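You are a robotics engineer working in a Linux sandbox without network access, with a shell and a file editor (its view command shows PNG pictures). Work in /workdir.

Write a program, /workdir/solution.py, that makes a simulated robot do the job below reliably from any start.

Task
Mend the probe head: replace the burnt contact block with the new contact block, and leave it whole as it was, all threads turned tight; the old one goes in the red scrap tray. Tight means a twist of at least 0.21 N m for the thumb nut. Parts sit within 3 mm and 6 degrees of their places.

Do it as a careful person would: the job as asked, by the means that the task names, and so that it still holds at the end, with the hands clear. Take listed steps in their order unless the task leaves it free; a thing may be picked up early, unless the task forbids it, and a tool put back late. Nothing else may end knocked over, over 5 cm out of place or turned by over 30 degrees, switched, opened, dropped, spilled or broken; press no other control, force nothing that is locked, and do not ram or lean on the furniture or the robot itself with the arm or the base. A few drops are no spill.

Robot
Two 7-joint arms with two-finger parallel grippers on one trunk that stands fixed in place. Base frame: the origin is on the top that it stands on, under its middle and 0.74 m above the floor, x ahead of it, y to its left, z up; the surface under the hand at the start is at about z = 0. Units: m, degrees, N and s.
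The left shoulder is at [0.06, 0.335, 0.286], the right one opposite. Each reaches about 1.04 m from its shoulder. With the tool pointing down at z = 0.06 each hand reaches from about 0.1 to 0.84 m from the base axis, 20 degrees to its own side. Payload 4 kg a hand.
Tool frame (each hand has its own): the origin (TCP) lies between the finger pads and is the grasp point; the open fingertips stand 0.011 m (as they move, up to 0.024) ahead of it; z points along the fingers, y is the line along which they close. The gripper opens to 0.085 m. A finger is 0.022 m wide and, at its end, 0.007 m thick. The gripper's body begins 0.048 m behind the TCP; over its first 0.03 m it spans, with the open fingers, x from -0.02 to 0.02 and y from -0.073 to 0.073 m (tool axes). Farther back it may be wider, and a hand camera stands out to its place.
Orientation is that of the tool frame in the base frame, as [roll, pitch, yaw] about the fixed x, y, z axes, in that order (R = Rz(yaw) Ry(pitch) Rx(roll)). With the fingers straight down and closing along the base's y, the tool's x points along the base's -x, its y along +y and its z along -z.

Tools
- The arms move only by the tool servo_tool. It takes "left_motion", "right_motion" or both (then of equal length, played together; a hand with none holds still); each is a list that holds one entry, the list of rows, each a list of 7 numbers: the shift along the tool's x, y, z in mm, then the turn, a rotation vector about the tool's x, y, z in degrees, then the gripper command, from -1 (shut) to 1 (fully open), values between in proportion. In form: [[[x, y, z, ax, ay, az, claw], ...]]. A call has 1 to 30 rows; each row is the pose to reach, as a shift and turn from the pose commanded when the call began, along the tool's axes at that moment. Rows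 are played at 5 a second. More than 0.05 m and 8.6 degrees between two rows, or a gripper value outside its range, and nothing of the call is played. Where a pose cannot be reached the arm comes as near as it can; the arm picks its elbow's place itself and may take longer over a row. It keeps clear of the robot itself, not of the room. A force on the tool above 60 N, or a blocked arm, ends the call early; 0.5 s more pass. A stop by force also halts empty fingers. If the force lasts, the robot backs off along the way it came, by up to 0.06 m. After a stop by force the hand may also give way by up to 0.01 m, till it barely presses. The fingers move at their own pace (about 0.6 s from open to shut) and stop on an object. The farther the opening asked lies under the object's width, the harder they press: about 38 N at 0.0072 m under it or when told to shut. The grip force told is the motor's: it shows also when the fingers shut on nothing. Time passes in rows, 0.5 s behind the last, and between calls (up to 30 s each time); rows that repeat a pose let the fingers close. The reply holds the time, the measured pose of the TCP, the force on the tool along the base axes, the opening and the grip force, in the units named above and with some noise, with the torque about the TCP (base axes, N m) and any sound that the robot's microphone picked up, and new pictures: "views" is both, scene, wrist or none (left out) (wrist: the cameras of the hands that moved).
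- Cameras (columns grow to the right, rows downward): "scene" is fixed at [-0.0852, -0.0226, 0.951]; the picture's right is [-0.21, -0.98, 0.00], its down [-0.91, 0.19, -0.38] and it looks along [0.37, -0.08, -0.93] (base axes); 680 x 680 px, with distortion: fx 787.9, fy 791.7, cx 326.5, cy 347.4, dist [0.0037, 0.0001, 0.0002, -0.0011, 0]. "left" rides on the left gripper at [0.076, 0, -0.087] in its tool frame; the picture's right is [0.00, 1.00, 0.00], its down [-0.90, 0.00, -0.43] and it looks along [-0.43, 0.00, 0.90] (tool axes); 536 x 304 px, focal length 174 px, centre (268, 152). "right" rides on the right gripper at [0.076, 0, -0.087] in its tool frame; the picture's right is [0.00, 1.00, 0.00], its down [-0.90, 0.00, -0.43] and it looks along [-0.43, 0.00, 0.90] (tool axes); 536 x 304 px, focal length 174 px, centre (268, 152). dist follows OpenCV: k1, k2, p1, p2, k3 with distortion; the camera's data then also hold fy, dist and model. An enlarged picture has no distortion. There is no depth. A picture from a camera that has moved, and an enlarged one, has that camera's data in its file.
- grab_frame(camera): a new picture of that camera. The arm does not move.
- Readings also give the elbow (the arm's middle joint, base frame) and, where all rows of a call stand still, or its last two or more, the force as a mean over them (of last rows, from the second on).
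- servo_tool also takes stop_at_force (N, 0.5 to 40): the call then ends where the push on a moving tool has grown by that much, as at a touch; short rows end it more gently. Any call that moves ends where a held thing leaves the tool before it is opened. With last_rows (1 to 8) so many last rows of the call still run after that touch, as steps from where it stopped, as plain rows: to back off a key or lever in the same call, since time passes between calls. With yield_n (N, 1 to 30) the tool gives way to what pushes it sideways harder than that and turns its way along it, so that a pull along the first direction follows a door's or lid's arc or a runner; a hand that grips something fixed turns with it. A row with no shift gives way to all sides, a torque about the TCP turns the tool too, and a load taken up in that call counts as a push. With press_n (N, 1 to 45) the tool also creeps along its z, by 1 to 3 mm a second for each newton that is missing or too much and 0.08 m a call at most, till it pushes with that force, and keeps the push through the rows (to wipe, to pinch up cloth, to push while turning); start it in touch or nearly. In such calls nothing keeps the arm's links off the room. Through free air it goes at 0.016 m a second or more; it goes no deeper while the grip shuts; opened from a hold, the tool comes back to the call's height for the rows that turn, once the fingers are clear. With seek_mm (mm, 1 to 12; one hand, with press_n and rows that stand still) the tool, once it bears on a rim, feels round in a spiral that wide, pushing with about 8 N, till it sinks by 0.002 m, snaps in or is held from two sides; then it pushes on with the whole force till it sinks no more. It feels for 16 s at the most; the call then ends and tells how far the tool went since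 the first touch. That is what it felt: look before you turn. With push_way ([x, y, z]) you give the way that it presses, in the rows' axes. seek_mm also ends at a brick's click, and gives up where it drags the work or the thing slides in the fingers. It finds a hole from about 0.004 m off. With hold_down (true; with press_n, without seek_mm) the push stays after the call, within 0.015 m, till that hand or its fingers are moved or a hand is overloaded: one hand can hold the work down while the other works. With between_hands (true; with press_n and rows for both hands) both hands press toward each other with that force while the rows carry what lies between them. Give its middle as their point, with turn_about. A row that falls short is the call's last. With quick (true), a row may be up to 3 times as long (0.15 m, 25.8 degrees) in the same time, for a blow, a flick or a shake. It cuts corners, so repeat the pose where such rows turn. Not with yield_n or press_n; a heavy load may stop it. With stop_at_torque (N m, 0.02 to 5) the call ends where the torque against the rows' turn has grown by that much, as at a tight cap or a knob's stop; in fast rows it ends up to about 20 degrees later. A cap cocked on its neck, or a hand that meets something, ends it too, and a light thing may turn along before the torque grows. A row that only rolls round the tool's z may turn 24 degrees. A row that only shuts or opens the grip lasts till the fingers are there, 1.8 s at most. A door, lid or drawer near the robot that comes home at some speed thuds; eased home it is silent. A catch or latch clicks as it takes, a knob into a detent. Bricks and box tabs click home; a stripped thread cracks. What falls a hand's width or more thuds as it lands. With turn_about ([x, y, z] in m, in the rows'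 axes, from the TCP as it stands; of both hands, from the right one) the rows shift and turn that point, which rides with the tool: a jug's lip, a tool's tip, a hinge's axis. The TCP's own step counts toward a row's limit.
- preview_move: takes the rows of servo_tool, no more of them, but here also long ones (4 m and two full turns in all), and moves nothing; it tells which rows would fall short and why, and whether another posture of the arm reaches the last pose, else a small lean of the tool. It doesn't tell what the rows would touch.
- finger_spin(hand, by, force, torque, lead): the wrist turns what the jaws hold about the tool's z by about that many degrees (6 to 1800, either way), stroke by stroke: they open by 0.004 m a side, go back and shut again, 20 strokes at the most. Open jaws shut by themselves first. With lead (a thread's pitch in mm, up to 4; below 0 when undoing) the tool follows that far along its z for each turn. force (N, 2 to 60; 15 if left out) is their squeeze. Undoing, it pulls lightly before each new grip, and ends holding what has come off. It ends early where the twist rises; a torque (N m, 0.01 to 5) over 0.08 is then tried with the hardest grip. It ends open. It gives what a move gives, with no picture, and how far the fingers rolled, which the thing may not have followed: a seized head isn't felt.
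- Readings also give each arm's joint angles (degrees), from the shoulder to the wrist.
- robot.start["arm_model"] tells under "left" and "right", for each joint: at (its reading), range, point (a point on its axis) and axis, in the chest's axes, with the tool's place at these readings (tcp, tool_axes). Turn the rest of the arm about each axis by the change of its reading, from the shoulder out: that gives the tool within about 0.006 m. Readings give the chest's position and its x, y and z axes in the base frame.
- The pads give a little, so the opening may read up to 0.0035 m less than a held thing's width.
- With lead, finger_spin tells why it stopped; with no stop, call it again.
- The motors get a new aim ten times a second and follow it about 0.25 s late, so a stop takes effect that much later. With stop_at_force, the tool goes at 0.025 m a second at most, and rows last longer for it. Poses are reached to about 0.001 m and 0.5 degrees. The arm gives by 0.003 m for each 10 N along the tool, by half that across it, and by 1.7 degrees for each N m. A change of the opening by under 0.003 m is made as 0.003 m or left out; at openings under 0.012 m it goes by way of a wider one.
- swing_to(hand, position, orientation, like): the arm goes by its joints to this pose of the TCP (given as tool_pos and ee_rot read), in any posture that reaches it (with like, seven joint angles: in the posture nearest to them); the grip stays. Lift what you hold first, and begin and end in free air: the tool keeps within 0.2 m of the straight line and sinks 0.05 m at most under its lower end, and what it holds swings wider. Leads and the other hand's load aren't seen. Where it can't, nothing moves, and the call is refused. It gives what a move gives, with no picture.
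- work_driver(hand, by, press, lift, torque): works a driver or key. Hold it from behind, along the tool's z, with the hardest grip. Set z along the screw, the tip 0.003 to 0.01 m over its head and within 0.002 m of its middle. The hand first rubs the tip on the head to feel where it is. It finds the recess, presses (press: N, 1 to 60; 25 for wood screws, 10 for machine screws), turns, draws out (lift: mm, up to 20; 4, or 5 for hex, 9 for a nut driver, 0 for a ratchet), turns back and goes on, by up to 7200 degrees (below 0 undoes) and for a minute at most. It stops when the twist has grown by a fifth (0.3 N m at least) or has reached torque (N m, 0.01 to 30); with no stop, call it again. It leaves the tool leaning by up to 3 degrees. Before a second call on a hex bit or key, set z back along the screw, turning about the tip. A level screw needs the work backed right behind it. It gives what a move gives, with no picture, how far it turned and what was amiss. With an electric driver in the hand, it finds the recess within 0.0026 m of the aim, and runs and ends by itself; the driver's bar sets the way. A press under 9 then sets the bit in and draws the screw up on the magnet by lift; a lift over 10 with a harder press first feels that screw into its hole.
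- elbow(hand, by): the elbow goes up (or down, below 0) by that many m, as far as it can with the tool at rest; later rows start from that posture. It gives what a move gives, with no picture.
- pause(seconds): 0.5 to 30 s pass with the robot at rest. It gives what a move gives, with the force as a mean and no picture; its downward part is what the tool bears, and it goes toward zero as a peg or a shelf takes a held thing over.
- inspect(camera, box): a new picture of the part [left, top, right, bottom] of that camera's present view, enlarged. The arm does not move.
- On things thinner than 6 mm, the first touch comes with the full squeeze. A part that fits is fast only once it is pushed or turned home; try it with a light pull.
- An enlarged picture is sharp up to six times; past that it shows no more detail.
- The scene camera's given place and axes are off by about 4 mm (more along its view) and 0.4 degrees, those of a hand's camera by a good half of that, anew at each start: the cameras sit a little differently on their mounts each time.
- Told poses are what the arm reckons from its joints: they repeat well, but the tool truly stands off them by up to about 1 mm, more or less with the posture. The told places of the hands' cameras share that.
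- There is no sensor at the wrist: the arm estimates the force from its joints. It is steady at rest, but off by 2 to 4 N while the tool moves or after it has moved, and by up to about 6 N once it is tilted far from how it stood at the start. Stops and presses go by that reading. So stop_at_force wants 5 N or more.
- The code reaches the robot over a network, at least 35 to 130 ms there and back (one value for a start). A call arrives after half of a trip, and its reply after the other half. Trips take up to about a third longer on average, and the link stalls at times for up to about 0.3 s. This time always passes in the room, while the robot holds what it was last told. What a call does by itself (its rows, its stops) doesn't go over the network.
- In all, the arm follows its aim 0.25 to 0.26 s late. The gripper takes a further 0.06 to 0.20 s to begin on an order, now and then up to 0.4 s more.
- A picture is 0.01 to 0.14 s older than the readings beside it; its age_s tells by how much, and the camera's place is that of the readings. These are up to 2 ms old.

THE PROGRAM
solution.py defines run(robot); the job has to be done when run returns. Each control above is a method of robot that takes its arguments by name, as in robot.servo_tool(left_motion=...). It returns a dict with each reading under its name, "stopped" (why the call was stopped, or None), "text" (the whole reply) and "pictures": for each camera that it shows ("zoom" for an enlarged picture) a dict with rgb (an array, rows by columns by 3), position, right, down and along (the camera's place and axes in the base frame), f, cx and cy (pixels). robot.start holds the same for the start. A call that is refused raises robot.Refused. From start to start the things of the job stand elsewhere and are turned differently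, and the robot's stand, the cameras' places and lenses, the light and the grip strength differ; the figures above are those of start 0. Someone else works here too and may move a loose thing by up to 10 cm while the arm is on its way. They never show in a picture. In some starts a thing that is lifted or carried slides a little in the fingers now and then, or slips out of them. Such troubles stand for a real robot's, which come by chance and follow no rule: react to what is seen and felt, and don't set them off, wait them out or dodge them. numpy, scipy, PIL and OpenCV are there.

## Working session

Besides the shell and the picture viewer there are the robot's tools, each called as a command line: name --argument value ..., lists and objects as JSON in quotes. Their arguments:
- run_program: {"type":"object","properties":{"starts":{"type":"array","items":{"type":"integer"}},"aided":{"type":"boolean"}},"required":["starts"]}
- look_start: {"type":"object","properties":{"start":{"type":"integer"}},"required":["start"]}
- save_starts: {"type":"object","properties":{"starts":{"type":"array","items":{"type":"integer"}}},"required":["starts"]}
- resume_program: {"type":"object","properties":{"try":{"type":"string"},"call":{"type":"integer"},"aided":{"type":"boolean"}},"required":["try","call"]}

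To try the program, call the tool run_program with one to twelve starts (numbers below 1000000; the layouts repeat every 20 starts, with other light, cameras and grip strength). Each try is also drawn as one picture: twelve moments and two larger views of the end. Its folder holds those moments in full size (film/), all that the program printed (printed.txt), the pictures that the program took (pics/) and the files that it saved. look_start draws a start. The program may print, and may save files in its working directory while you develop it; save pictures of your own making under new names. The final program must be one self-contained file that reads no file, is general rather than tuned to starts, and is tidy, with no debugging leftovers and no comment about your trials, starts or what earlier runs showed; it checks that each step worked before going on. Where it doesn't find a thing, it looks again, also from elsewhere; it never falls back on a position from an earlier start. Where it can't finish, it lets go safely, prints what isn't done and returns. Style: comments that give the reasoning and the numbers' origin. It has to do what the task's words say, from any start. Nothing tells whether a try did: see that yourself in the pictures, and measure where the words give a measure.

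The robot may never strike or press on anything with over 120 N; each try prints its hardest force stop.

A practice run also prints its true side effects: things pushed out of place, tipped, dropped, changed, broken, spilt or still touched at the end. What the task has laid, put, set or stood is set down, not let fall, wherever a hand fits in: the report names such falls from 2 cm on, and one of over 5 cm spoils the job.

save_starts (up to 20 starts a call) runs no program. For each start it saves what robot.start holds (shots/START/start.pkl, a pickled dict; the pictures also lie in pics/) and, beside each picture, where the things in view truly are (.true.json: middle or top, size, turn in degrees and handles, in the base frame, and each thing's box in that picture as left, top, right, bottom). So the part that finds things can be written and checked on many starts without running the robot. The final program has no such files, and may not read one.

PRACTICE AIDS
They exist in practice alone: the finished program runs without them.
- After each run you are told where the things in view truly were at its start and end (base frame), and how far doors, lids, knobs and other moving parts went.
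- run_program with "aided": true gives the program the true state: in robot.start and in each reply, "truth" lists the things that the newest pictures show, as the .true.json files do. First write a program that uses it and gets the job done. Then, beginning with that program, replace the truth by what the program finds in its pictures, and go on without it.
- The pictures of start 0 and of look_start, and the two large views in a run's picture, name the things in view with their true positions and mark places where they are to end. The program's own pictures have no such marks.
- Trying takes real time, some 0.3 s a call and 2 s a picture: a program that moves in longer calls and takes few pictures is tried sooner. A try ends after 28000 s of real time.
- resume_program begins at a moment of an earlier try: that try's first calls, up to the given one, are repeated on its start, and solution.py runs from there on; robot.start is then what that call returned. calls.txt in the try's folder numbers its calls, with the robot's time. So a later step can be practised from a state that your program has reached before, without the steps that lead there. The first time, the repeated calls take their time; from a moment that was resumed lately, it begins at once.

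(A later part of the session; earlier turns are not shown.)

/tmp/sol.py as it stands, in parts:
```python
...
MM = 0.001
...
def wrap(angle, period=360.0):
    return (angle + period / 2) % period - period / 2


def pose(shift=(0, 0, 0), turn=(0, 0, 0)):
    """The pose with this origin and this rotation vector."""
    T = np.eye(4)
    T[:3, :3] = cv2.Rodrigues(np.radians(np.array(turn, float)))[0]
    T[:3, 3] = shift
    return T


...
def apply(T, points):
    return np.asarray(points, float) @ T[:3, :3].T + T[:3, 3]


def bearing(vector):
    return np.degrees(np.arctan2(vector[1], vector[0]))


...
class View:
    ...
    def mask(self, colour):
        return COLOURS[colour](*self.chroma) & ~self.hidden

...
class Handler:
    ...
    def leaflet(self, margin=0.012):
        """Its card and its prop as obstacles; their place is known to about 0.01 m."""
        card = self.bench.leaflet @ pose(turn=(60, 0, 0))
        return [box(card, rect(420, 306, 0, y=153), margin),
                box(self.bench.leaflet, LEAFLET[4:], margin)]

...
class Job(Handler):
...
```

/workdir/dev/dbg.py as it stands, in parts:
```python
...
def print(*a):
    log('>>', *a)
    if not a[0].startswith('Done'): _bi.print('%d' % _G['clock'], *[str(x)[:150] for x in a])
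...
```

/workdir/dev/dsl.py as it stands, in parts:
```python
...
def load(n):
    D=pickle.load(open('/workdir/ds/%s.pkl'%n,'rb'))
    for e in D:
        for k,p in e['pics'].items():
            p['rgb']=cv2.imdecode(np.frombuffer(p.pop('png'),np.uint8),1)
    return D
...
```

save_starts --starts '[540,541,542,543,544,545,546,547,548,549,550,551,552,553,554,555,556,557,558,559]'

```text
shots/540: start.pkl, pics/000_scene.true.json, pics/000_right.true.json, pics/000_left.true.json
shots/541: start.pkl, pics/000_scene.true.json, pics/000_right.true.json, pics/000_left.true.json
shots/542: start.pkl, pics/000_scene.true.json, pics/000_right.true.json, pics/000_left.true.json
shots/543: start.pkl, pics/000_scene.true.json, pics/000_right.true.json, pics/000_left.true.json
shots/544: start.pkl, pics/000_scene.true.json, pics/000_right.true.json, pics/000_left.true.json
shots/545: start.pkl, pics/000_scene.true.json, pics/000_right.true.json, pics/000_left.true.json
shots/546: start.pkl, pics/000_scene.true.json, pics/000_right.true.json, pics/000_left.true.json
shots/547: start.pkl, pics/000_scene.true.json, pics/000_right.true.json, pics/000_left.true.json
shots/548: start.pkl, pics/000_scene.true.json, pics/000_right.true.json, pics/000_left.true.json
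shots/549: start.pkl, pics/000_scene.true.json, pics/000_right.true.json, pics/000_left.true.json
shots/550: start.pkl, pics/000_scene.true.json, pics/000_right.true.json, pics/000_left.true.json
shots/551: start.pkl, pics/000_scene.true.json, pics/000_right.true.json, pics/000_left.true.json
shots/552: start.pkl, pics/000_scene.true.json, pics/000_right.true.json, pics/000_left.true.json
shots/553: start.pkl, pics/000_scene.true.json, pics/000_right.true.json, pics/000_left.true.json
shots/554: start.pkl, pics/000_scene.true.json, pics/000_right.true.json, pics/000_left.true.json
shots/555: start.pkl, pics/000_scene.true.json, pics/000_right.true.json, pics/000_left.true.json
shots/556: start.pkl, pics/000_scene.true.json, pics/000_right.true.json, pics/000_left.true.json
shots/557: start.pkl, pics/000_scene.true.json, pics/000_right.true.json, pics/000_left.true.json
shots/558: start.pkl, pics/000_scene.true.json, pics/000_right.true.json, pics/000_left.true.json
shots/559: start.pkl, pics/000_scene.true.json, pics/000_right.true.json, pics/000_left.true.json
```

```bash
cd /workdir/dev && cat > t25.py <<'E'
import sys; sys.path.insert(0,'/tmp')
from sol import *; import pickle,types,json,glob
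np.set_printoptions(precision=2,suppress=True,linewidth=200)
A=[];N=[]
for n in range(500,560):
    rb=types.SimpleNamespace(start=pickle.load(open('../shots/%d/start.pkl'%n,'rb')),Refused=KeyError); j=Job(rb)
    th={t['name']:t for f in glob.glob(f'/workdir/shots/{n}/pics/*.true.json') for t in json.load(open(f))['things'] if 'centre' in t}
    e=[999 if p.pose is None else (norm(p.pose[:2,3]-th[k]['centre'][:2])/MM if k in th else -1) for p,k in ((j.plate,'clamp plate'),(j.new,'new contact block'),(j.tray,'red scrap tray'))]
    L=th['leaflet']; d=(apply(inv(j.bench.leaflet),L['centre'])[:2]-(0,.0965))/MM; y=wrap(bearing(j.bench.leaflet[:,0])-L['yaw'])
    rgb=np.float32(j.main.camera.first.rgb); m=j.main.camera.first.mask('mat'); grain=np.median(abs(rgb-cv2.GaussianBlur(rgb,(0,0),1.5))[m])
    A.append([*d,y,*j.main.camera.cast,grain]); N.append(n)
    if max(e)>30 or min(e)<0 or abs(d).max()>13 or abs(y)>3: print(n,j.main.side,np.int32(e),np.int32(d),int(y))
A=np.array(A); print(A.mean(0),A.std(0),A.min(0),A.max(0),sep='\n'); print([N[k] for k in A.argmin(0)],[N[k] for k in A.argmax(0)])
E
python t25.py
```

```text
507 right [25 12  3] [  9 -14] 0
511 right [16  9 38] [2 2] 0Traceback (most recent call last):
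  File "/workdir/dev/t25.py", line 6, in <module>
    rb=types.SimpleNamespace(start=pickle.load(open('../shots/%d/start.pkl'%n,'rb')),Refused=KeyError); j=Job(rb)
                                               ~~~~^^^^^^^^^^^^^^^^^^^^^^^^^^^^^^^^
FileNotFoundError: [Errno 2] No such file or directory: '../shots/521/start.pkl'
```

```bash
cd /workdir/dev && cat mk.sh && wc -l p1.py p2.py && awk 'length>100' p1.py p2.py | head && cat p1.py
```

```text
#!/bin/bash
# mk.sh [final|inject-file]
cd /workdir/dev
if [ "$1" = final ]; then cat p1.py p2.py > ../solution.py
elif [ -n "$1" ]; then (cat p1.py p2.py; sed "/^#INJECT/r $1" dbg.py) > ../solution.py
else cat p1.py p2.py dbg.py > ../solution.py; fi
python -m py_compile ../solution.py && wc -l ../solution.py
  489 p1.py
  973 p2.py
 1462 total
"""Mend the probe head: swap its burnt contact block for the new one.

One arm does the work while the other waits out of the way.  The nuts and the
clamp plate are laid on free mat, the burnt block is set in the tray, and the
head is built up again.  Every move of a part is the same loop: look, pick,
carry, set down by touch, look again.  So a part that was moved, slid in the
fingers or fell is simply found anew and, if need be, stood upright first.

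Poses are 4 x 4 matrices in the base frame, in m and degrees.  Sizes of things
are in mm and were measured by laying these models over enlarged pictures.
"""
import re
from collections import namedtuple
from itertools import product

import cv2
import numpy as np
from numpy.linalg import inv, norm
from scipy import ndimage
from scipy.spatial.transform import Rotation

MM = 0.001
UP = np.array([0.0, 0.0, 1.0])


class Trouble(Exception):
    """A step did not work out: the caller looks and tries again, or gives up."""


# ---------------------------------------------------------------- geometry

def wrap(angle, period=360.0):
    return (angle + period / 2) % period - period / 2


def pose(shift=(0, 0, 0), turn=(0, 0, 0)):
    """The pose with this origin and this rotation vector."""
    T = np.eye(4)
    T[:3, :3] = cv2.Rodrigues(np.radians(np.array(turn, float)))[0]
    T[:3, 3] = shift
    return T


def level(point, yaw=0.0):
    return pose(point, (0, 0, yaw))


def nudge(x):
    """A small motion from six numbers of like size: mm, then degrees."""
    return pose(x[:3] * MM, x[3:6])


def shifted(T, by):
    return pose(by) @ T


def apply(T, points):
    return np.asarray(points, float) @ T[:3, :3].T + T[:3, 3]


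def bearing(vector):
    return np.degrees(np.arctan2(vector[1], vector[0]))


def tilt_of(T):
    return np.degrees(np.arccos(np.clip(T[2, 2], -1, 1)))


def turn_of(T):
    return Rotation.from_matrix(T[:3, :3]).as_rotvec(degrees=True)


def apart(A, B):
    return norm(A[:3, 3] - B[:3, 3])


def rect(length, width, z, y=0.0):
    """The corners of a level rectangle given in mm."""
    signs = ((1, 1), (-1, 1), (-1, -1), (1, -1))
    return np.array([[i * length / 2, y + j * width / 2, z] for i, j in signs]) * MM


def ring(diameter, z, x=0.0):
    """The corners of a level twelve-sided ring given in mm."""
    angle = np.radians(np.arange(0, 360, 30))
    return np.c_[x + diameter / 2 * np.cos(angle), diameter / 2 * np.sin(angle), [z] * 12] * MM


def rounded(length, width, radius, z):
    """Corners whose hull is a level rectangle with rounded corners, given in mm."""
    middles = rect(length - 2 * radius, width - 2 * radius, z)
    return np.vstack([ring(2 * radius, 0) + middle for middle in middles])


def outside(corners, points):
    """How far 2-D points lie outside the convex hull of the corners (inside: below 0)."""
    hull = corners[cv2.convexHull(corners.astype(np.float32), returnPoints=False)[:, 0]]
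    edge = np.vstack([hull[1:], hull[:1]]) - hull
    normal = edge[:, ::-1] * [1, -1] / (np.hypot(*edge.T)[:, None] + 1e-12)
    return (normal @ np.atleast_2d(points).T - (normal * hull).sum(1)[:, None]).max(0)


def box(T, corners, margin=0.0):
    """An obstacle: the box around these corners, which are given in the frame T."""
    low, high = corners.min(0), corners.max(0)
    return inv(T @ pose((low + high) / 2)), (high - low) / 2 + margin


def clearance(boxes, points):
    """Each point's distance from the nearest box (inside one: below 0)."""
    beyond = np.array([abs(apply(into, points)) - half for into, half in boxes])
    return (norm(beyond.clip(0), axis=-1) + beyond.max(-1).clip(None, 0)).min(0)


def solve(misfit, spread, scales):
    """Robust Gauss-Newton from zero.

    Misfits well beyond the present scale count as outliers; the scales shrink
    as the fit closes in.  spread is how far each unknown is expected to go: a
    weak pull back to zero settles whatever the data leave open.
    """
    x = np.zeros(len(spread))
    for scale in scales:
        pull = (2 * scale / np.array(spread, float)) ** 2
        for _ in range(8):
            r = misfit(x)
            J = np.array([(misfit(x + d) - r) / 0.01 for d in 0.01 * np.eye(len(x))])
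            weight = 1 / (1 + (r / scale) ** 2) ** 2
            step = np.linalg.solve((J * weight) @ J.T + np.diag(pull), J @ (weight * r) + pull * x)
            x -= step
            if abs(step).max() < 0.05 * scale:
                break
    return x


# ---------------------------------------------------------------- the things

class Shape:
    """A kind of thing, about the middle of its bounding box.

    solids: convex pieces that together give its outline.
    rims:   level outlines that show as edges on the upper (z > 0) or lower side.
    rests:  turns from upright in which it can lie on a table, or lean on something.
    period: the turn about z after which it looks the same.
    grips:  the pairs of faces by which it can be held.
    """

    def __init__(self, colour, solids, rims=(), rests=(), period=180, grips=()):
        self.colour, self.rims, self.period, self.grips = colour, rims, period, grips
        self.solids = [np.vstack(solid) for solid in solids]
        self.rests = [(0, 0, 0), *rests]
        self.corners = np.vstack(self.solids)
        self.half = abs(self.corners).max(0)
        self.radius = norm(self.corners, axis=1).max()

    def foot(self, T):
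        return apply(T, self.corners)[:, 2].min()


def grip(turn, width, middle, reluctance=0, deepest=99, edgewise=False):
    """Two faces width mm apart, taken from above or edgewise, after a turn about z.

    The fingers may pass their middle by deepest mm.  The reluctance adds to a
    grasp's cost; from 100 on, the grip only serves to move the thing elsewhere.
    """
    faces = level((0, 0, 0), turn) @ pose(np.multiply(middle, MM), (0, 90 * edgewise, 0))
    return faces, width * MM, deepest * MM, reluctance


def contact_block(colour):
    """A flange 48 x 28 x 12 under a chamfered tower 36 x 16 x 16; the pins are left out.

    Tipped over, it lies on the flange's side (90 degrees) or on flange and tower (110).
    """
    return Shape(
        colour,
        solids=[[rect(48, 28, -16.5), rect(48, 28, -4.5)],
                [rect(36, 16, -10), rect(36, 16, 10), rect(33, 13, 11.5)]],
        rims=[(rect(48, 28, -4.5), 1), (rect(36, 16, -4.5), 1), (rect(36, 16, 10), 1),
              (rect(33, 13, 11.5), 1), (rect(48, 28, -16.5), -1)],
        rests=[turn for a in (30, 60, 90, 110, 145) for turn in ((a, 0, 0), (0, a, 0))]
        + [(180, 0, 0)],
        grips=[grip(90, 16, (0, 0, 4), 0, 7.5), grip(0, 36, (0, 0, 4), 25, 7.5),
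               grip(90, 28, (0, 0, -10.5), 100), grip(0, 48, (0, 0, -10.5), 100)]
        + [grip(turn, 12, (out, 0, -10.5), 200, 3, edgewise=True)
           for turn, out in ((0, 21.5), (90, 11.5), (180, 21.5), (270, 11.5))])


NEW_BLOCK, BURNT_BLOCK = contact_block("cream"), contact_block("brown")
# A twelve-sided disc 28 x 11 on a collar 14 x 5.  Tipped onto both, it leans by 38 degrees.
NUT = Shape(
    "brass",
    solids=[[ring(28.1, 8), ring(28.1, -3)], [ring(14, 0), ring(14, -8)]],
    rims=[(ring(28.1, 8), 1), (ring(6.7, 8), 1),
          (ring(28.1, -3), -1), (ring(14, -8), -1), (ring(6.7, -8), -1)],
    rests=[(a, 0, 0) for a in (20, 38, 70, 90, 110, 142, 180)], period=30,
    grips=[grip(turn, 27, (0, 0, 2.5)) for turn in range(0, 180, 15)]
    + [grip(turn, 11, (11, 0, 2.5), 200, 3, edgewise=True) for turn in range(0, 360, 30)])
# A chamfered bar 128 x 40 x 6 with a window for the block's tower and a hole for each stud.
# Lying against something it is taken by a wall of the window, and on edge by its faces.
PLATE = Shape(
    "blue",
    solids=[[rect(128, 40, 2.5), rect(128, 40, -2.5), rect(127, 39, 3), rect(127, 39, -3)]],
    rims=[(rect(127, 39, 3), 1), (rect(127, 39, -3), -1)]
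    + [(rim, side) for z in (3, -3) for side in (1, -1)
       for rim in (rect(37, 17.5, z), ring(7.5, z, 48), ring(7.5, z, -48))],
    rests=[(25, 0, 0), (50, 0, 0), (90, 0, 0), (0, 25, 0)],
    grips=[grip(90, 40, (0, along, 0), 3 * abs(along)) for along in (0, 25, -25, 50, -50)]
    + [grip(turn, 11.2, (14.4, 0, 0), 100) for turn in (90, 270)]
    + [grip(turn, 6, (14.4, along, 0), 200 + abs(along), edgewise=True)
       for turn in (90, 270) for along in (0, 31, -31, 60, -60)])
TRAY = Shape("red", solids=[[rounded(139, 109, 11, 15), rounded(128, 98, 11, -15)]],
             rims=[(rounded(134.5, 104.5, 9, 15), 1)])

STUD = 0.048        # the studs stand this far to either side of the head's middle
NUT_HOME = 0.050    # heights of the parts' middles on the head
NUT_ON_TIP = 0.056
PLATE_HOME = 0.039
BLOCK_HOME = 0.041  # its sprung contacts hold it 1 mm up until it is clamped
# The leaflet is a card 420 wide that leans back from its foot, the x axis of its frame.
LEAFLET = np.vstack([rect(420, 0, 0), rect(420, 0, 265, y=153), rect(420, 0, 0, y=193)])


# ---------------------------------------------------------------- seeing

# Colours as rules on a = ln(R/G) and b = ln(B/G), both 0 for white, and on the
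# brightness g as a multiple of the mat's.  The limits lie between the measured
# values: mat (-0.47, -0.24), blue (-0.5, 0.47), red (1.2, -0.1), the head's orange
# board (0.45, -0.4), brass (0.2, -1.0), cream (0.03, -0.19), paper (0.02, -0.07),
# brown (0.16, -0.13).  Brass mirrors the room, but always takes the blue out of it.
# The burnt block gets as red as the board only in the tray's shade, where it is darker.
MAT = (-0.47, -0.24)
COLOURS = {
    "mat": lambda a, b, g: (a < -0.27) & (b < -0.05) & (b > -0.42),
    "blue": lambda a, b, g: (a < -0.1) & (b > 0.15),
    "red": lambda a, b, g: (a > 0.45) & (b > -0.35 * a),
    "brass": lambda a, b, g: b < np.where(g > 2, -0.35, -0.45) - np.maximum(a, -0.4 * a),
    "white": lambda a, b, g: (abs(a) < 0.15) & (abs(b) < 0.15) & (g > 0.8),
    "cream": lambda a, b, g: (abs(a - 0.02) < 0.13) & (b < -0.11) & (b > -0.42) & (g > 0.6),
    "brown": lambda a, b, g: ((a > 0.07) & (a < np.minimum(0.45, 0.17 / g))
                              & (b < 0) & (b > -0.4) & (g < 0.85)),
}


def chroma(rgb):
    smooth = cv2.GaussianBlur(np.float32(rgb), (0, 0), 0.8) + 4  # the 4 calms the grain in black
    red, green, blue = cv2.split(smooth)
    return np.log(red / green), np.log(blue / green), green


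class Camera:
    """A camera's colour cast, read off the green mat, and the error of its told place."""

    def __init__(self, robot, name):
        self.robot, self.name = robot, name
        self.error = np.eye(4)
        picture = robot.start["pictures"][name]
        a, b, g = chroma(picture["rgb"])
        mat = COLOURS["mat"](a, b, g)
        if not mat.any():
            raise Trouble(f"the {name} camera does not see the bench")
        self.cast = np.median(a[mat]) - MAT[0], np.median(b[mat]) - MAT[1], np.median(g[mat])
        self.first = View(picture, self)

    def whole(self):
        return View(self.robot.grab_frame(camera=self.name)["pictures"][self.name], self)

    def enlarged(self, pixels):
        """The part of the view that holds these pixels, enlarged six times at most."""
        size = self.first.size
        low, high = np.clip(pixels.min(0), 0, size), np.clip(pixels.max(0), 0, size)
        half = size / 2 * np.clip(((high - low) / size).max(), 1 / 6, 1)
        middle = np.clip((low + high) / 2, half, size - half)
        box = [int(round(edge)) for edge in (*(middle - half), *(middle + half))]
        return View(self.robot.inspect(camera=self.name, box=box)["pictures"]["zoom"], self)


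class View:
    """One picture with its pinhole camera.  Distortion is under a pixel and is ignored."""

    def __init__(self, picture, camera):
        self.rgb = np.asarray(picture["rgb"])
        self.size = np.array(self.rgb.shape[1::-1])
        told = np.eye(4)
        told[:3] = np.transpose([picture[key] for key in ("right", "down", "along", "position")])
        self.pose = told @ camera.error
        self.focal = np.array([picture["f"], picture.get("fy", picture["f"])])
        self.centre = np.array([picture["cx"], picture["cy"]]) - 0.5
        a, b, g = chroma(self.rgb)
        self.chroma = a - camera.cast[0], b - camera.cast[1], g / camera.cast[2]
        self.hidden = np.zeros(a.shape, bool)

    def pixels(self, local):
        return local[..., :2] / np.maximum(local[..., 2:], 0.005) * self.focal + self.centre

    def project(self, points):
        return self.pixels(apply(inv(self.pose), points))

    def rays(self, pixels):
        flat = (np.atleast_2d(pixels) - self.centre) / self.focal
        return np.c_[flat, np.ones(len(flat))] @ self.pose[:3, :3].T

    def onto(self, pixels, z):
        """Where the rays through these pixels meet the height z."""
        rays = self.rays(pixels)
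        return self.pose[:3, 3] + rays * (z - self.pose[2, 3]) / np.minimum(rays[:, 2:], -0.01)

    def per_mm(self, point):
        return self.focal[0] * MM / max(apply(inv(self.pose), point)[2], 0.02)

    def cover(self, solids):
        """The pixels that these convex solids cover."""
        mask = np.zeros(self.hidden.shape, np.uint8)
        for solid in solids:
            cv2.fillConvexPoly(mask, cv2.convexHull(np.int32(np.round(self.project(solid)))), 1)
        return mask > 0

    def mask(self, colour):
        return COLOURS[colour](*self.chroma) & ~self.hidden

    def shows(self, mask, points):
        """For each point, whether it falls on this mask."""
        u, v = np.moveaxis(np.int32(np.clip(np.round(self.project(points)), -1, self.size)), -1, 0)
        return np.pad(mask, 1)[v + 1, u + 1]

    def blobs(self, shape, z=0.02):
        """(likeness, rough pose at height z) of each patch of about the shape's colour and size."""
        mask = cv2.morphologyEx(np.uint8(self.mask(shape.colour)), cv2.MORPH_OPEN, np.ones((3, 3)))
        count, labels = cv2.connectedComponents(cv2.dilate(mask, np.ones((3, 3))))
        mat = self.mask("mat")
        for label in range(1, count):
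            patch = np.uint8(labels == label)
            points = self.onto(np.argwhere(patch & mask)[:, ::-1], z)
            middle, sides, yaw = cv2.minAreaRect(np.float32(points[:, :2]))
            # Seen aslant, partly hidden or tipped over, a thing may look twice or half its size.
            # On edge it keeps its length, but may be as narrow as it is high.
            width, length = np.log((np.sort(sides) + MM) / (2 * shape.half[1::-1]))
            unlike = max(abs(width), abs(length))
            if unlike < 0.9 or (abs(length) < 0.3 and width < 0 and min(sides) > shape.half[2]):
                T = level((*middle, z), yaw + 90 * (sides[1] > sides[0]))
                around = self.cover([apply(T, ring(2 * shape.radius / MM + 90, 0))])
                yield mat[around].sum() / max(around.sum(), 1) - unlike / 2, T


class Sighting:
    """What one view shows of a shape near a rough pose: its patch and its sharp edges."""

    def __init__(self, view, shape, rough, slack):
        self.view, self.shape = view, shape
        scale = view.per_mm(rough[:3, 3])
        core = view.cover([apply(rough, shape.corners)])
        near = cv2.distanceTransform(np.uint8(~core), cv2.DIST_L2, 3) < slack / MM * scale
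        mask = cv2.morphologyEx(np.uint8(view.mask(shape.colour) & near), cv2.MORPH_OPEN,
                                np.ones((5, 5)))
        count, labels = cv2.connectedComponents(mask)
        share = np.bincount(labels[core], minlength=count) * (np.arange(count) > 0)
        self.patch = ndimage.binary_fill_holes((share > max(0.15 * share.max(), 20))[labels])
        points = self.sharp_edges(cv2.dilate(np.uint8(self.patch), np.ones((7, 7))) > 0)
        depth = cv2.distanceTransform(np.uint8(self.patch), cv2.DIST_L2, 3)
        on_outline = depth[tuple(np.int32(np.round(points)).T[::-1])] < 3
        # 170 points of each kind are plenty and keep the fits quick.  They are drawn at random:
        # as they come row by row, a fixed stride could skip one side altogether.
        self.outline, inner = (np.random.default_rng(0).permutation(p)[:170]
                               for p in (points[on_outline], points[~on_outline]))
        self.edges = np.vstack([self.outline, inner])

    def sharp_edges(self, region):
        """Edge points in the region, to a fraction of a pixel.  Soft shadows give none."""
        rgb = np.float32(self.view.rgb)
        down, right = np.gradient(cv2.GaussianBlur(rgb, (0, 0), 1.2), axis=(0, 1))
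        slope = np.hypot(right, down)
        least = max(1.5, 3 * np.median(slope))  # the median slope is the camera's grain
        found = cv2.Canny(np.int16(64 * right), np.int16(64 * down), 64 * least, 128 * least,
                          L2gradient=True)
        usable = cv2.erode(np.uint8(~self.view.hidden), np.ones((7, 7)), borderValue=0)
        v, u = np.nonzero(found * usable * region)
        if not len(u):
            return np.zeros((0, 2))
        at = v, u, slope[v, u].argmax(1)
        normal = np.c_[right[at], down[at]] / slope[at][:, None]
        line = np.c_[u, v][:, None] + np.arange(-2, 2.1, 0.25)[:, None] * normal[:, None]
        # The lens blurs light, not grey values: undo the gamma, or bright things look larger.
        light = cv2.GaussianBlur(rgb ** 2.2, (0, 0), 0.8)
        profile = cv2.remap(light, np.float32(line), None, cv2.INTER_CUBIC)
        rise = ndimage.gaussian_filter1d(norm(np.gradient(profile, axis=1), axis=2), 2, axis=1)
        return line[np.arange(len(u)), rise.argmax(1)]

    def misfit(self, T, fine):
        """Distances (mm) of the outline points, or of all edge points, from the shape at T."""
        view, points = self.view, self.edges if fine else self.outline
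        local = inv(view.pose) @ T
        best = np.min([outside(view.pixels(apply(local, solid)), points)
                       for solid in self.shape.solids], axis=0)
        eye = inv(local)[2, 3]
        for rim, side in self.shape.rims if fine else ():
            if (eye - rim[0, 2]) * side > 0:
                distance = outside(view.pixels(apply(local, rim)), points)
                best = np.where(abs(distance) < abs(best), distance, best)
        return best * local[2, 3] / view.focal[0] / MM

    def agreement(self, T):
        """0 to 1: half for the overlap of patch and shape, half for edges within 0.4 mm."""
        model = self.view.cover([apply(T, s) for s in self.shape.solids]) & ~self.view.hidden
        overlap = (model & self.patch).sum() / max((model | self.patch).sum(), 1)
        return (overlap + np.mean(abs(self.misfit(T, True)) < 0.4)) / 2


def fit(sightings, starts, spread):
    """(agreement, pose) of the best fit: the outline from each start, then all edges."""
    if min(len(s.outline) for s in sightings) < 20:
        return 0.0, starts[0]

    # The rays of two views miss each other by up to 0.5 mm, as the arm is not quite where
    # it is told to be.  A seventh unknown takes that up; otherwise it passes for a tilt.
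    across = np.cross(*((sightings[k].view.pose - starts[0])[:3, 3] for k in (0, -1)))
    across *= MM / (norm(across) + 1e-12)

    def improve(T, fine, scales):
        def seen(x):
            return zip(sightings, (shifted(T @ nudge(x), way * x[6] * across) for way in (1, -1)))

        x = solve(lambda x: np.hstack([s.misfit(at, fine) for s, at in seen(x)]),
                  (*spread, 0.3), scales)
        return np.mean([s.agreement(at) for s, at in seen(x)]), T @ nudge(x)

    rough = sorted((improve(T, False, (5, 1.5)) for T in starts), key=lambda r: -r[0])
    return max((improve(T, True, (1.0, 0.3)) for _, T in rough[:3]), key=lambda r: r[0])


def crossing(sightings):
    """The point nearest to the rays through the middles of the patches."""
    A, b = np.zeros((3, 3)), np.zeros(3)
    for s in sightings:
        ray = s.view.rays(np.argwhere(s.patch).mean(0)[::-1])[0]
        across = np.eye(3) - np.outer(ray, ray) / (ray @ ray)
        A, b = A + across, b + across @ s.view.pose[:3, 3]
    return np.linalg.solve(A, b)


class Bench:
    """Where bare mat was seen, how far the mat goes, and where the leaflet stands."""

    CELL = 0.005

    def __init__(self, views):
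        # The grid covers what the arms can reach ahead of the robot.
        self.cells = np.stack(np.mgrid[-0.2:1.0:self.CELL, -0.9:0.9:self.CELL, 0:1], -1)[:, :, 0]
        masks = [view.mask("mat") for view in views]

        def empty(z):  # a point with mat behind it, in any view, is empty
            seen = [view.shows(mask, self.cells + z * UP) for view, mask in zip(views, masks)]
            return np.any(seen, axis=0)

        labels, count = ndimage.label(ndimage.binary_opening(empty(0), iterations=2))
        if not count:
            raise Trouble("the mat is not in view")
        self.mat = labels == 1 + np.bincount(labels.ravel())[1:].argmax()  # not the next bench's
        self.border = cv2.convexHull(np.float32(self.cells[self.mat][:, :2]))[:, 0].astype(float)
        self.leaflet = self.find_leaflet({z: empty(z) for z in (0.0, 0.08, 0.16, 0.24)})

    def find_leaflet(self, empty):
        """The pose at which the card fills no empty point, with empty points all round it."""
        probes = [((x, -0.012, 0.0), 1) for x in np.linspace(-0.2, 0.2, 9)]
        for z in empty:
            back = 0.012 + z * 153 / 265
            probes += [((x, back, z), -2) for x in np.linspace(-0.198, 0.198, 9)]
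            probes += [((x, back, z), 1.5) for x in (-0.225, 0.225)]
        margin, (rows, columns) = 70, self.mat.shape
        empty = {z: np.pad(cv2.blur(np.float32(e), (3, 3)), margin) for z, e in empty.items()}
        on_bench = outside(self.border, self.cells[..., :2].reshape(-1, 2)) < -0.1
        best = []
        for yaw in range(0, 360, 2):
            turn, score = level((0, 0, 0), yaw), np.zeros(self.mat.shape, np.float32)
            for point, weight in probes:
                i, j = margin + np.int32(np.round(apply(turn, point)[:2] / self.CELL))
                score += weight * empty[point[2]][i:i + rows, j:j + columns]
            k = np.where(on_bench, score.ravel(), -np.inf).argmax()
            best.append((score.flat[k], level(self.cells.reshape(-1, 3)[k], yaw)))
        return max(best, key=lambda entry: entry[0])[1]

    def candidates(self, views, shape):
        """Rough poses at which the views may show the shape, likeliest first."""
        found = []
        for view in views:
            printed = view.cover([apply(self.leaflet, LEAFLET)])  # it shows the same parts
            found += [(likeness, T) for likeness, T in view.blobs(shape)
                      if not view.shows(printed, T[:3, 3])
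                      and outside(self.border, T[:2, 3])[0] < 0]
        return [T for _, T in sorted(found, key=lambda entry: -entry[0])]
```

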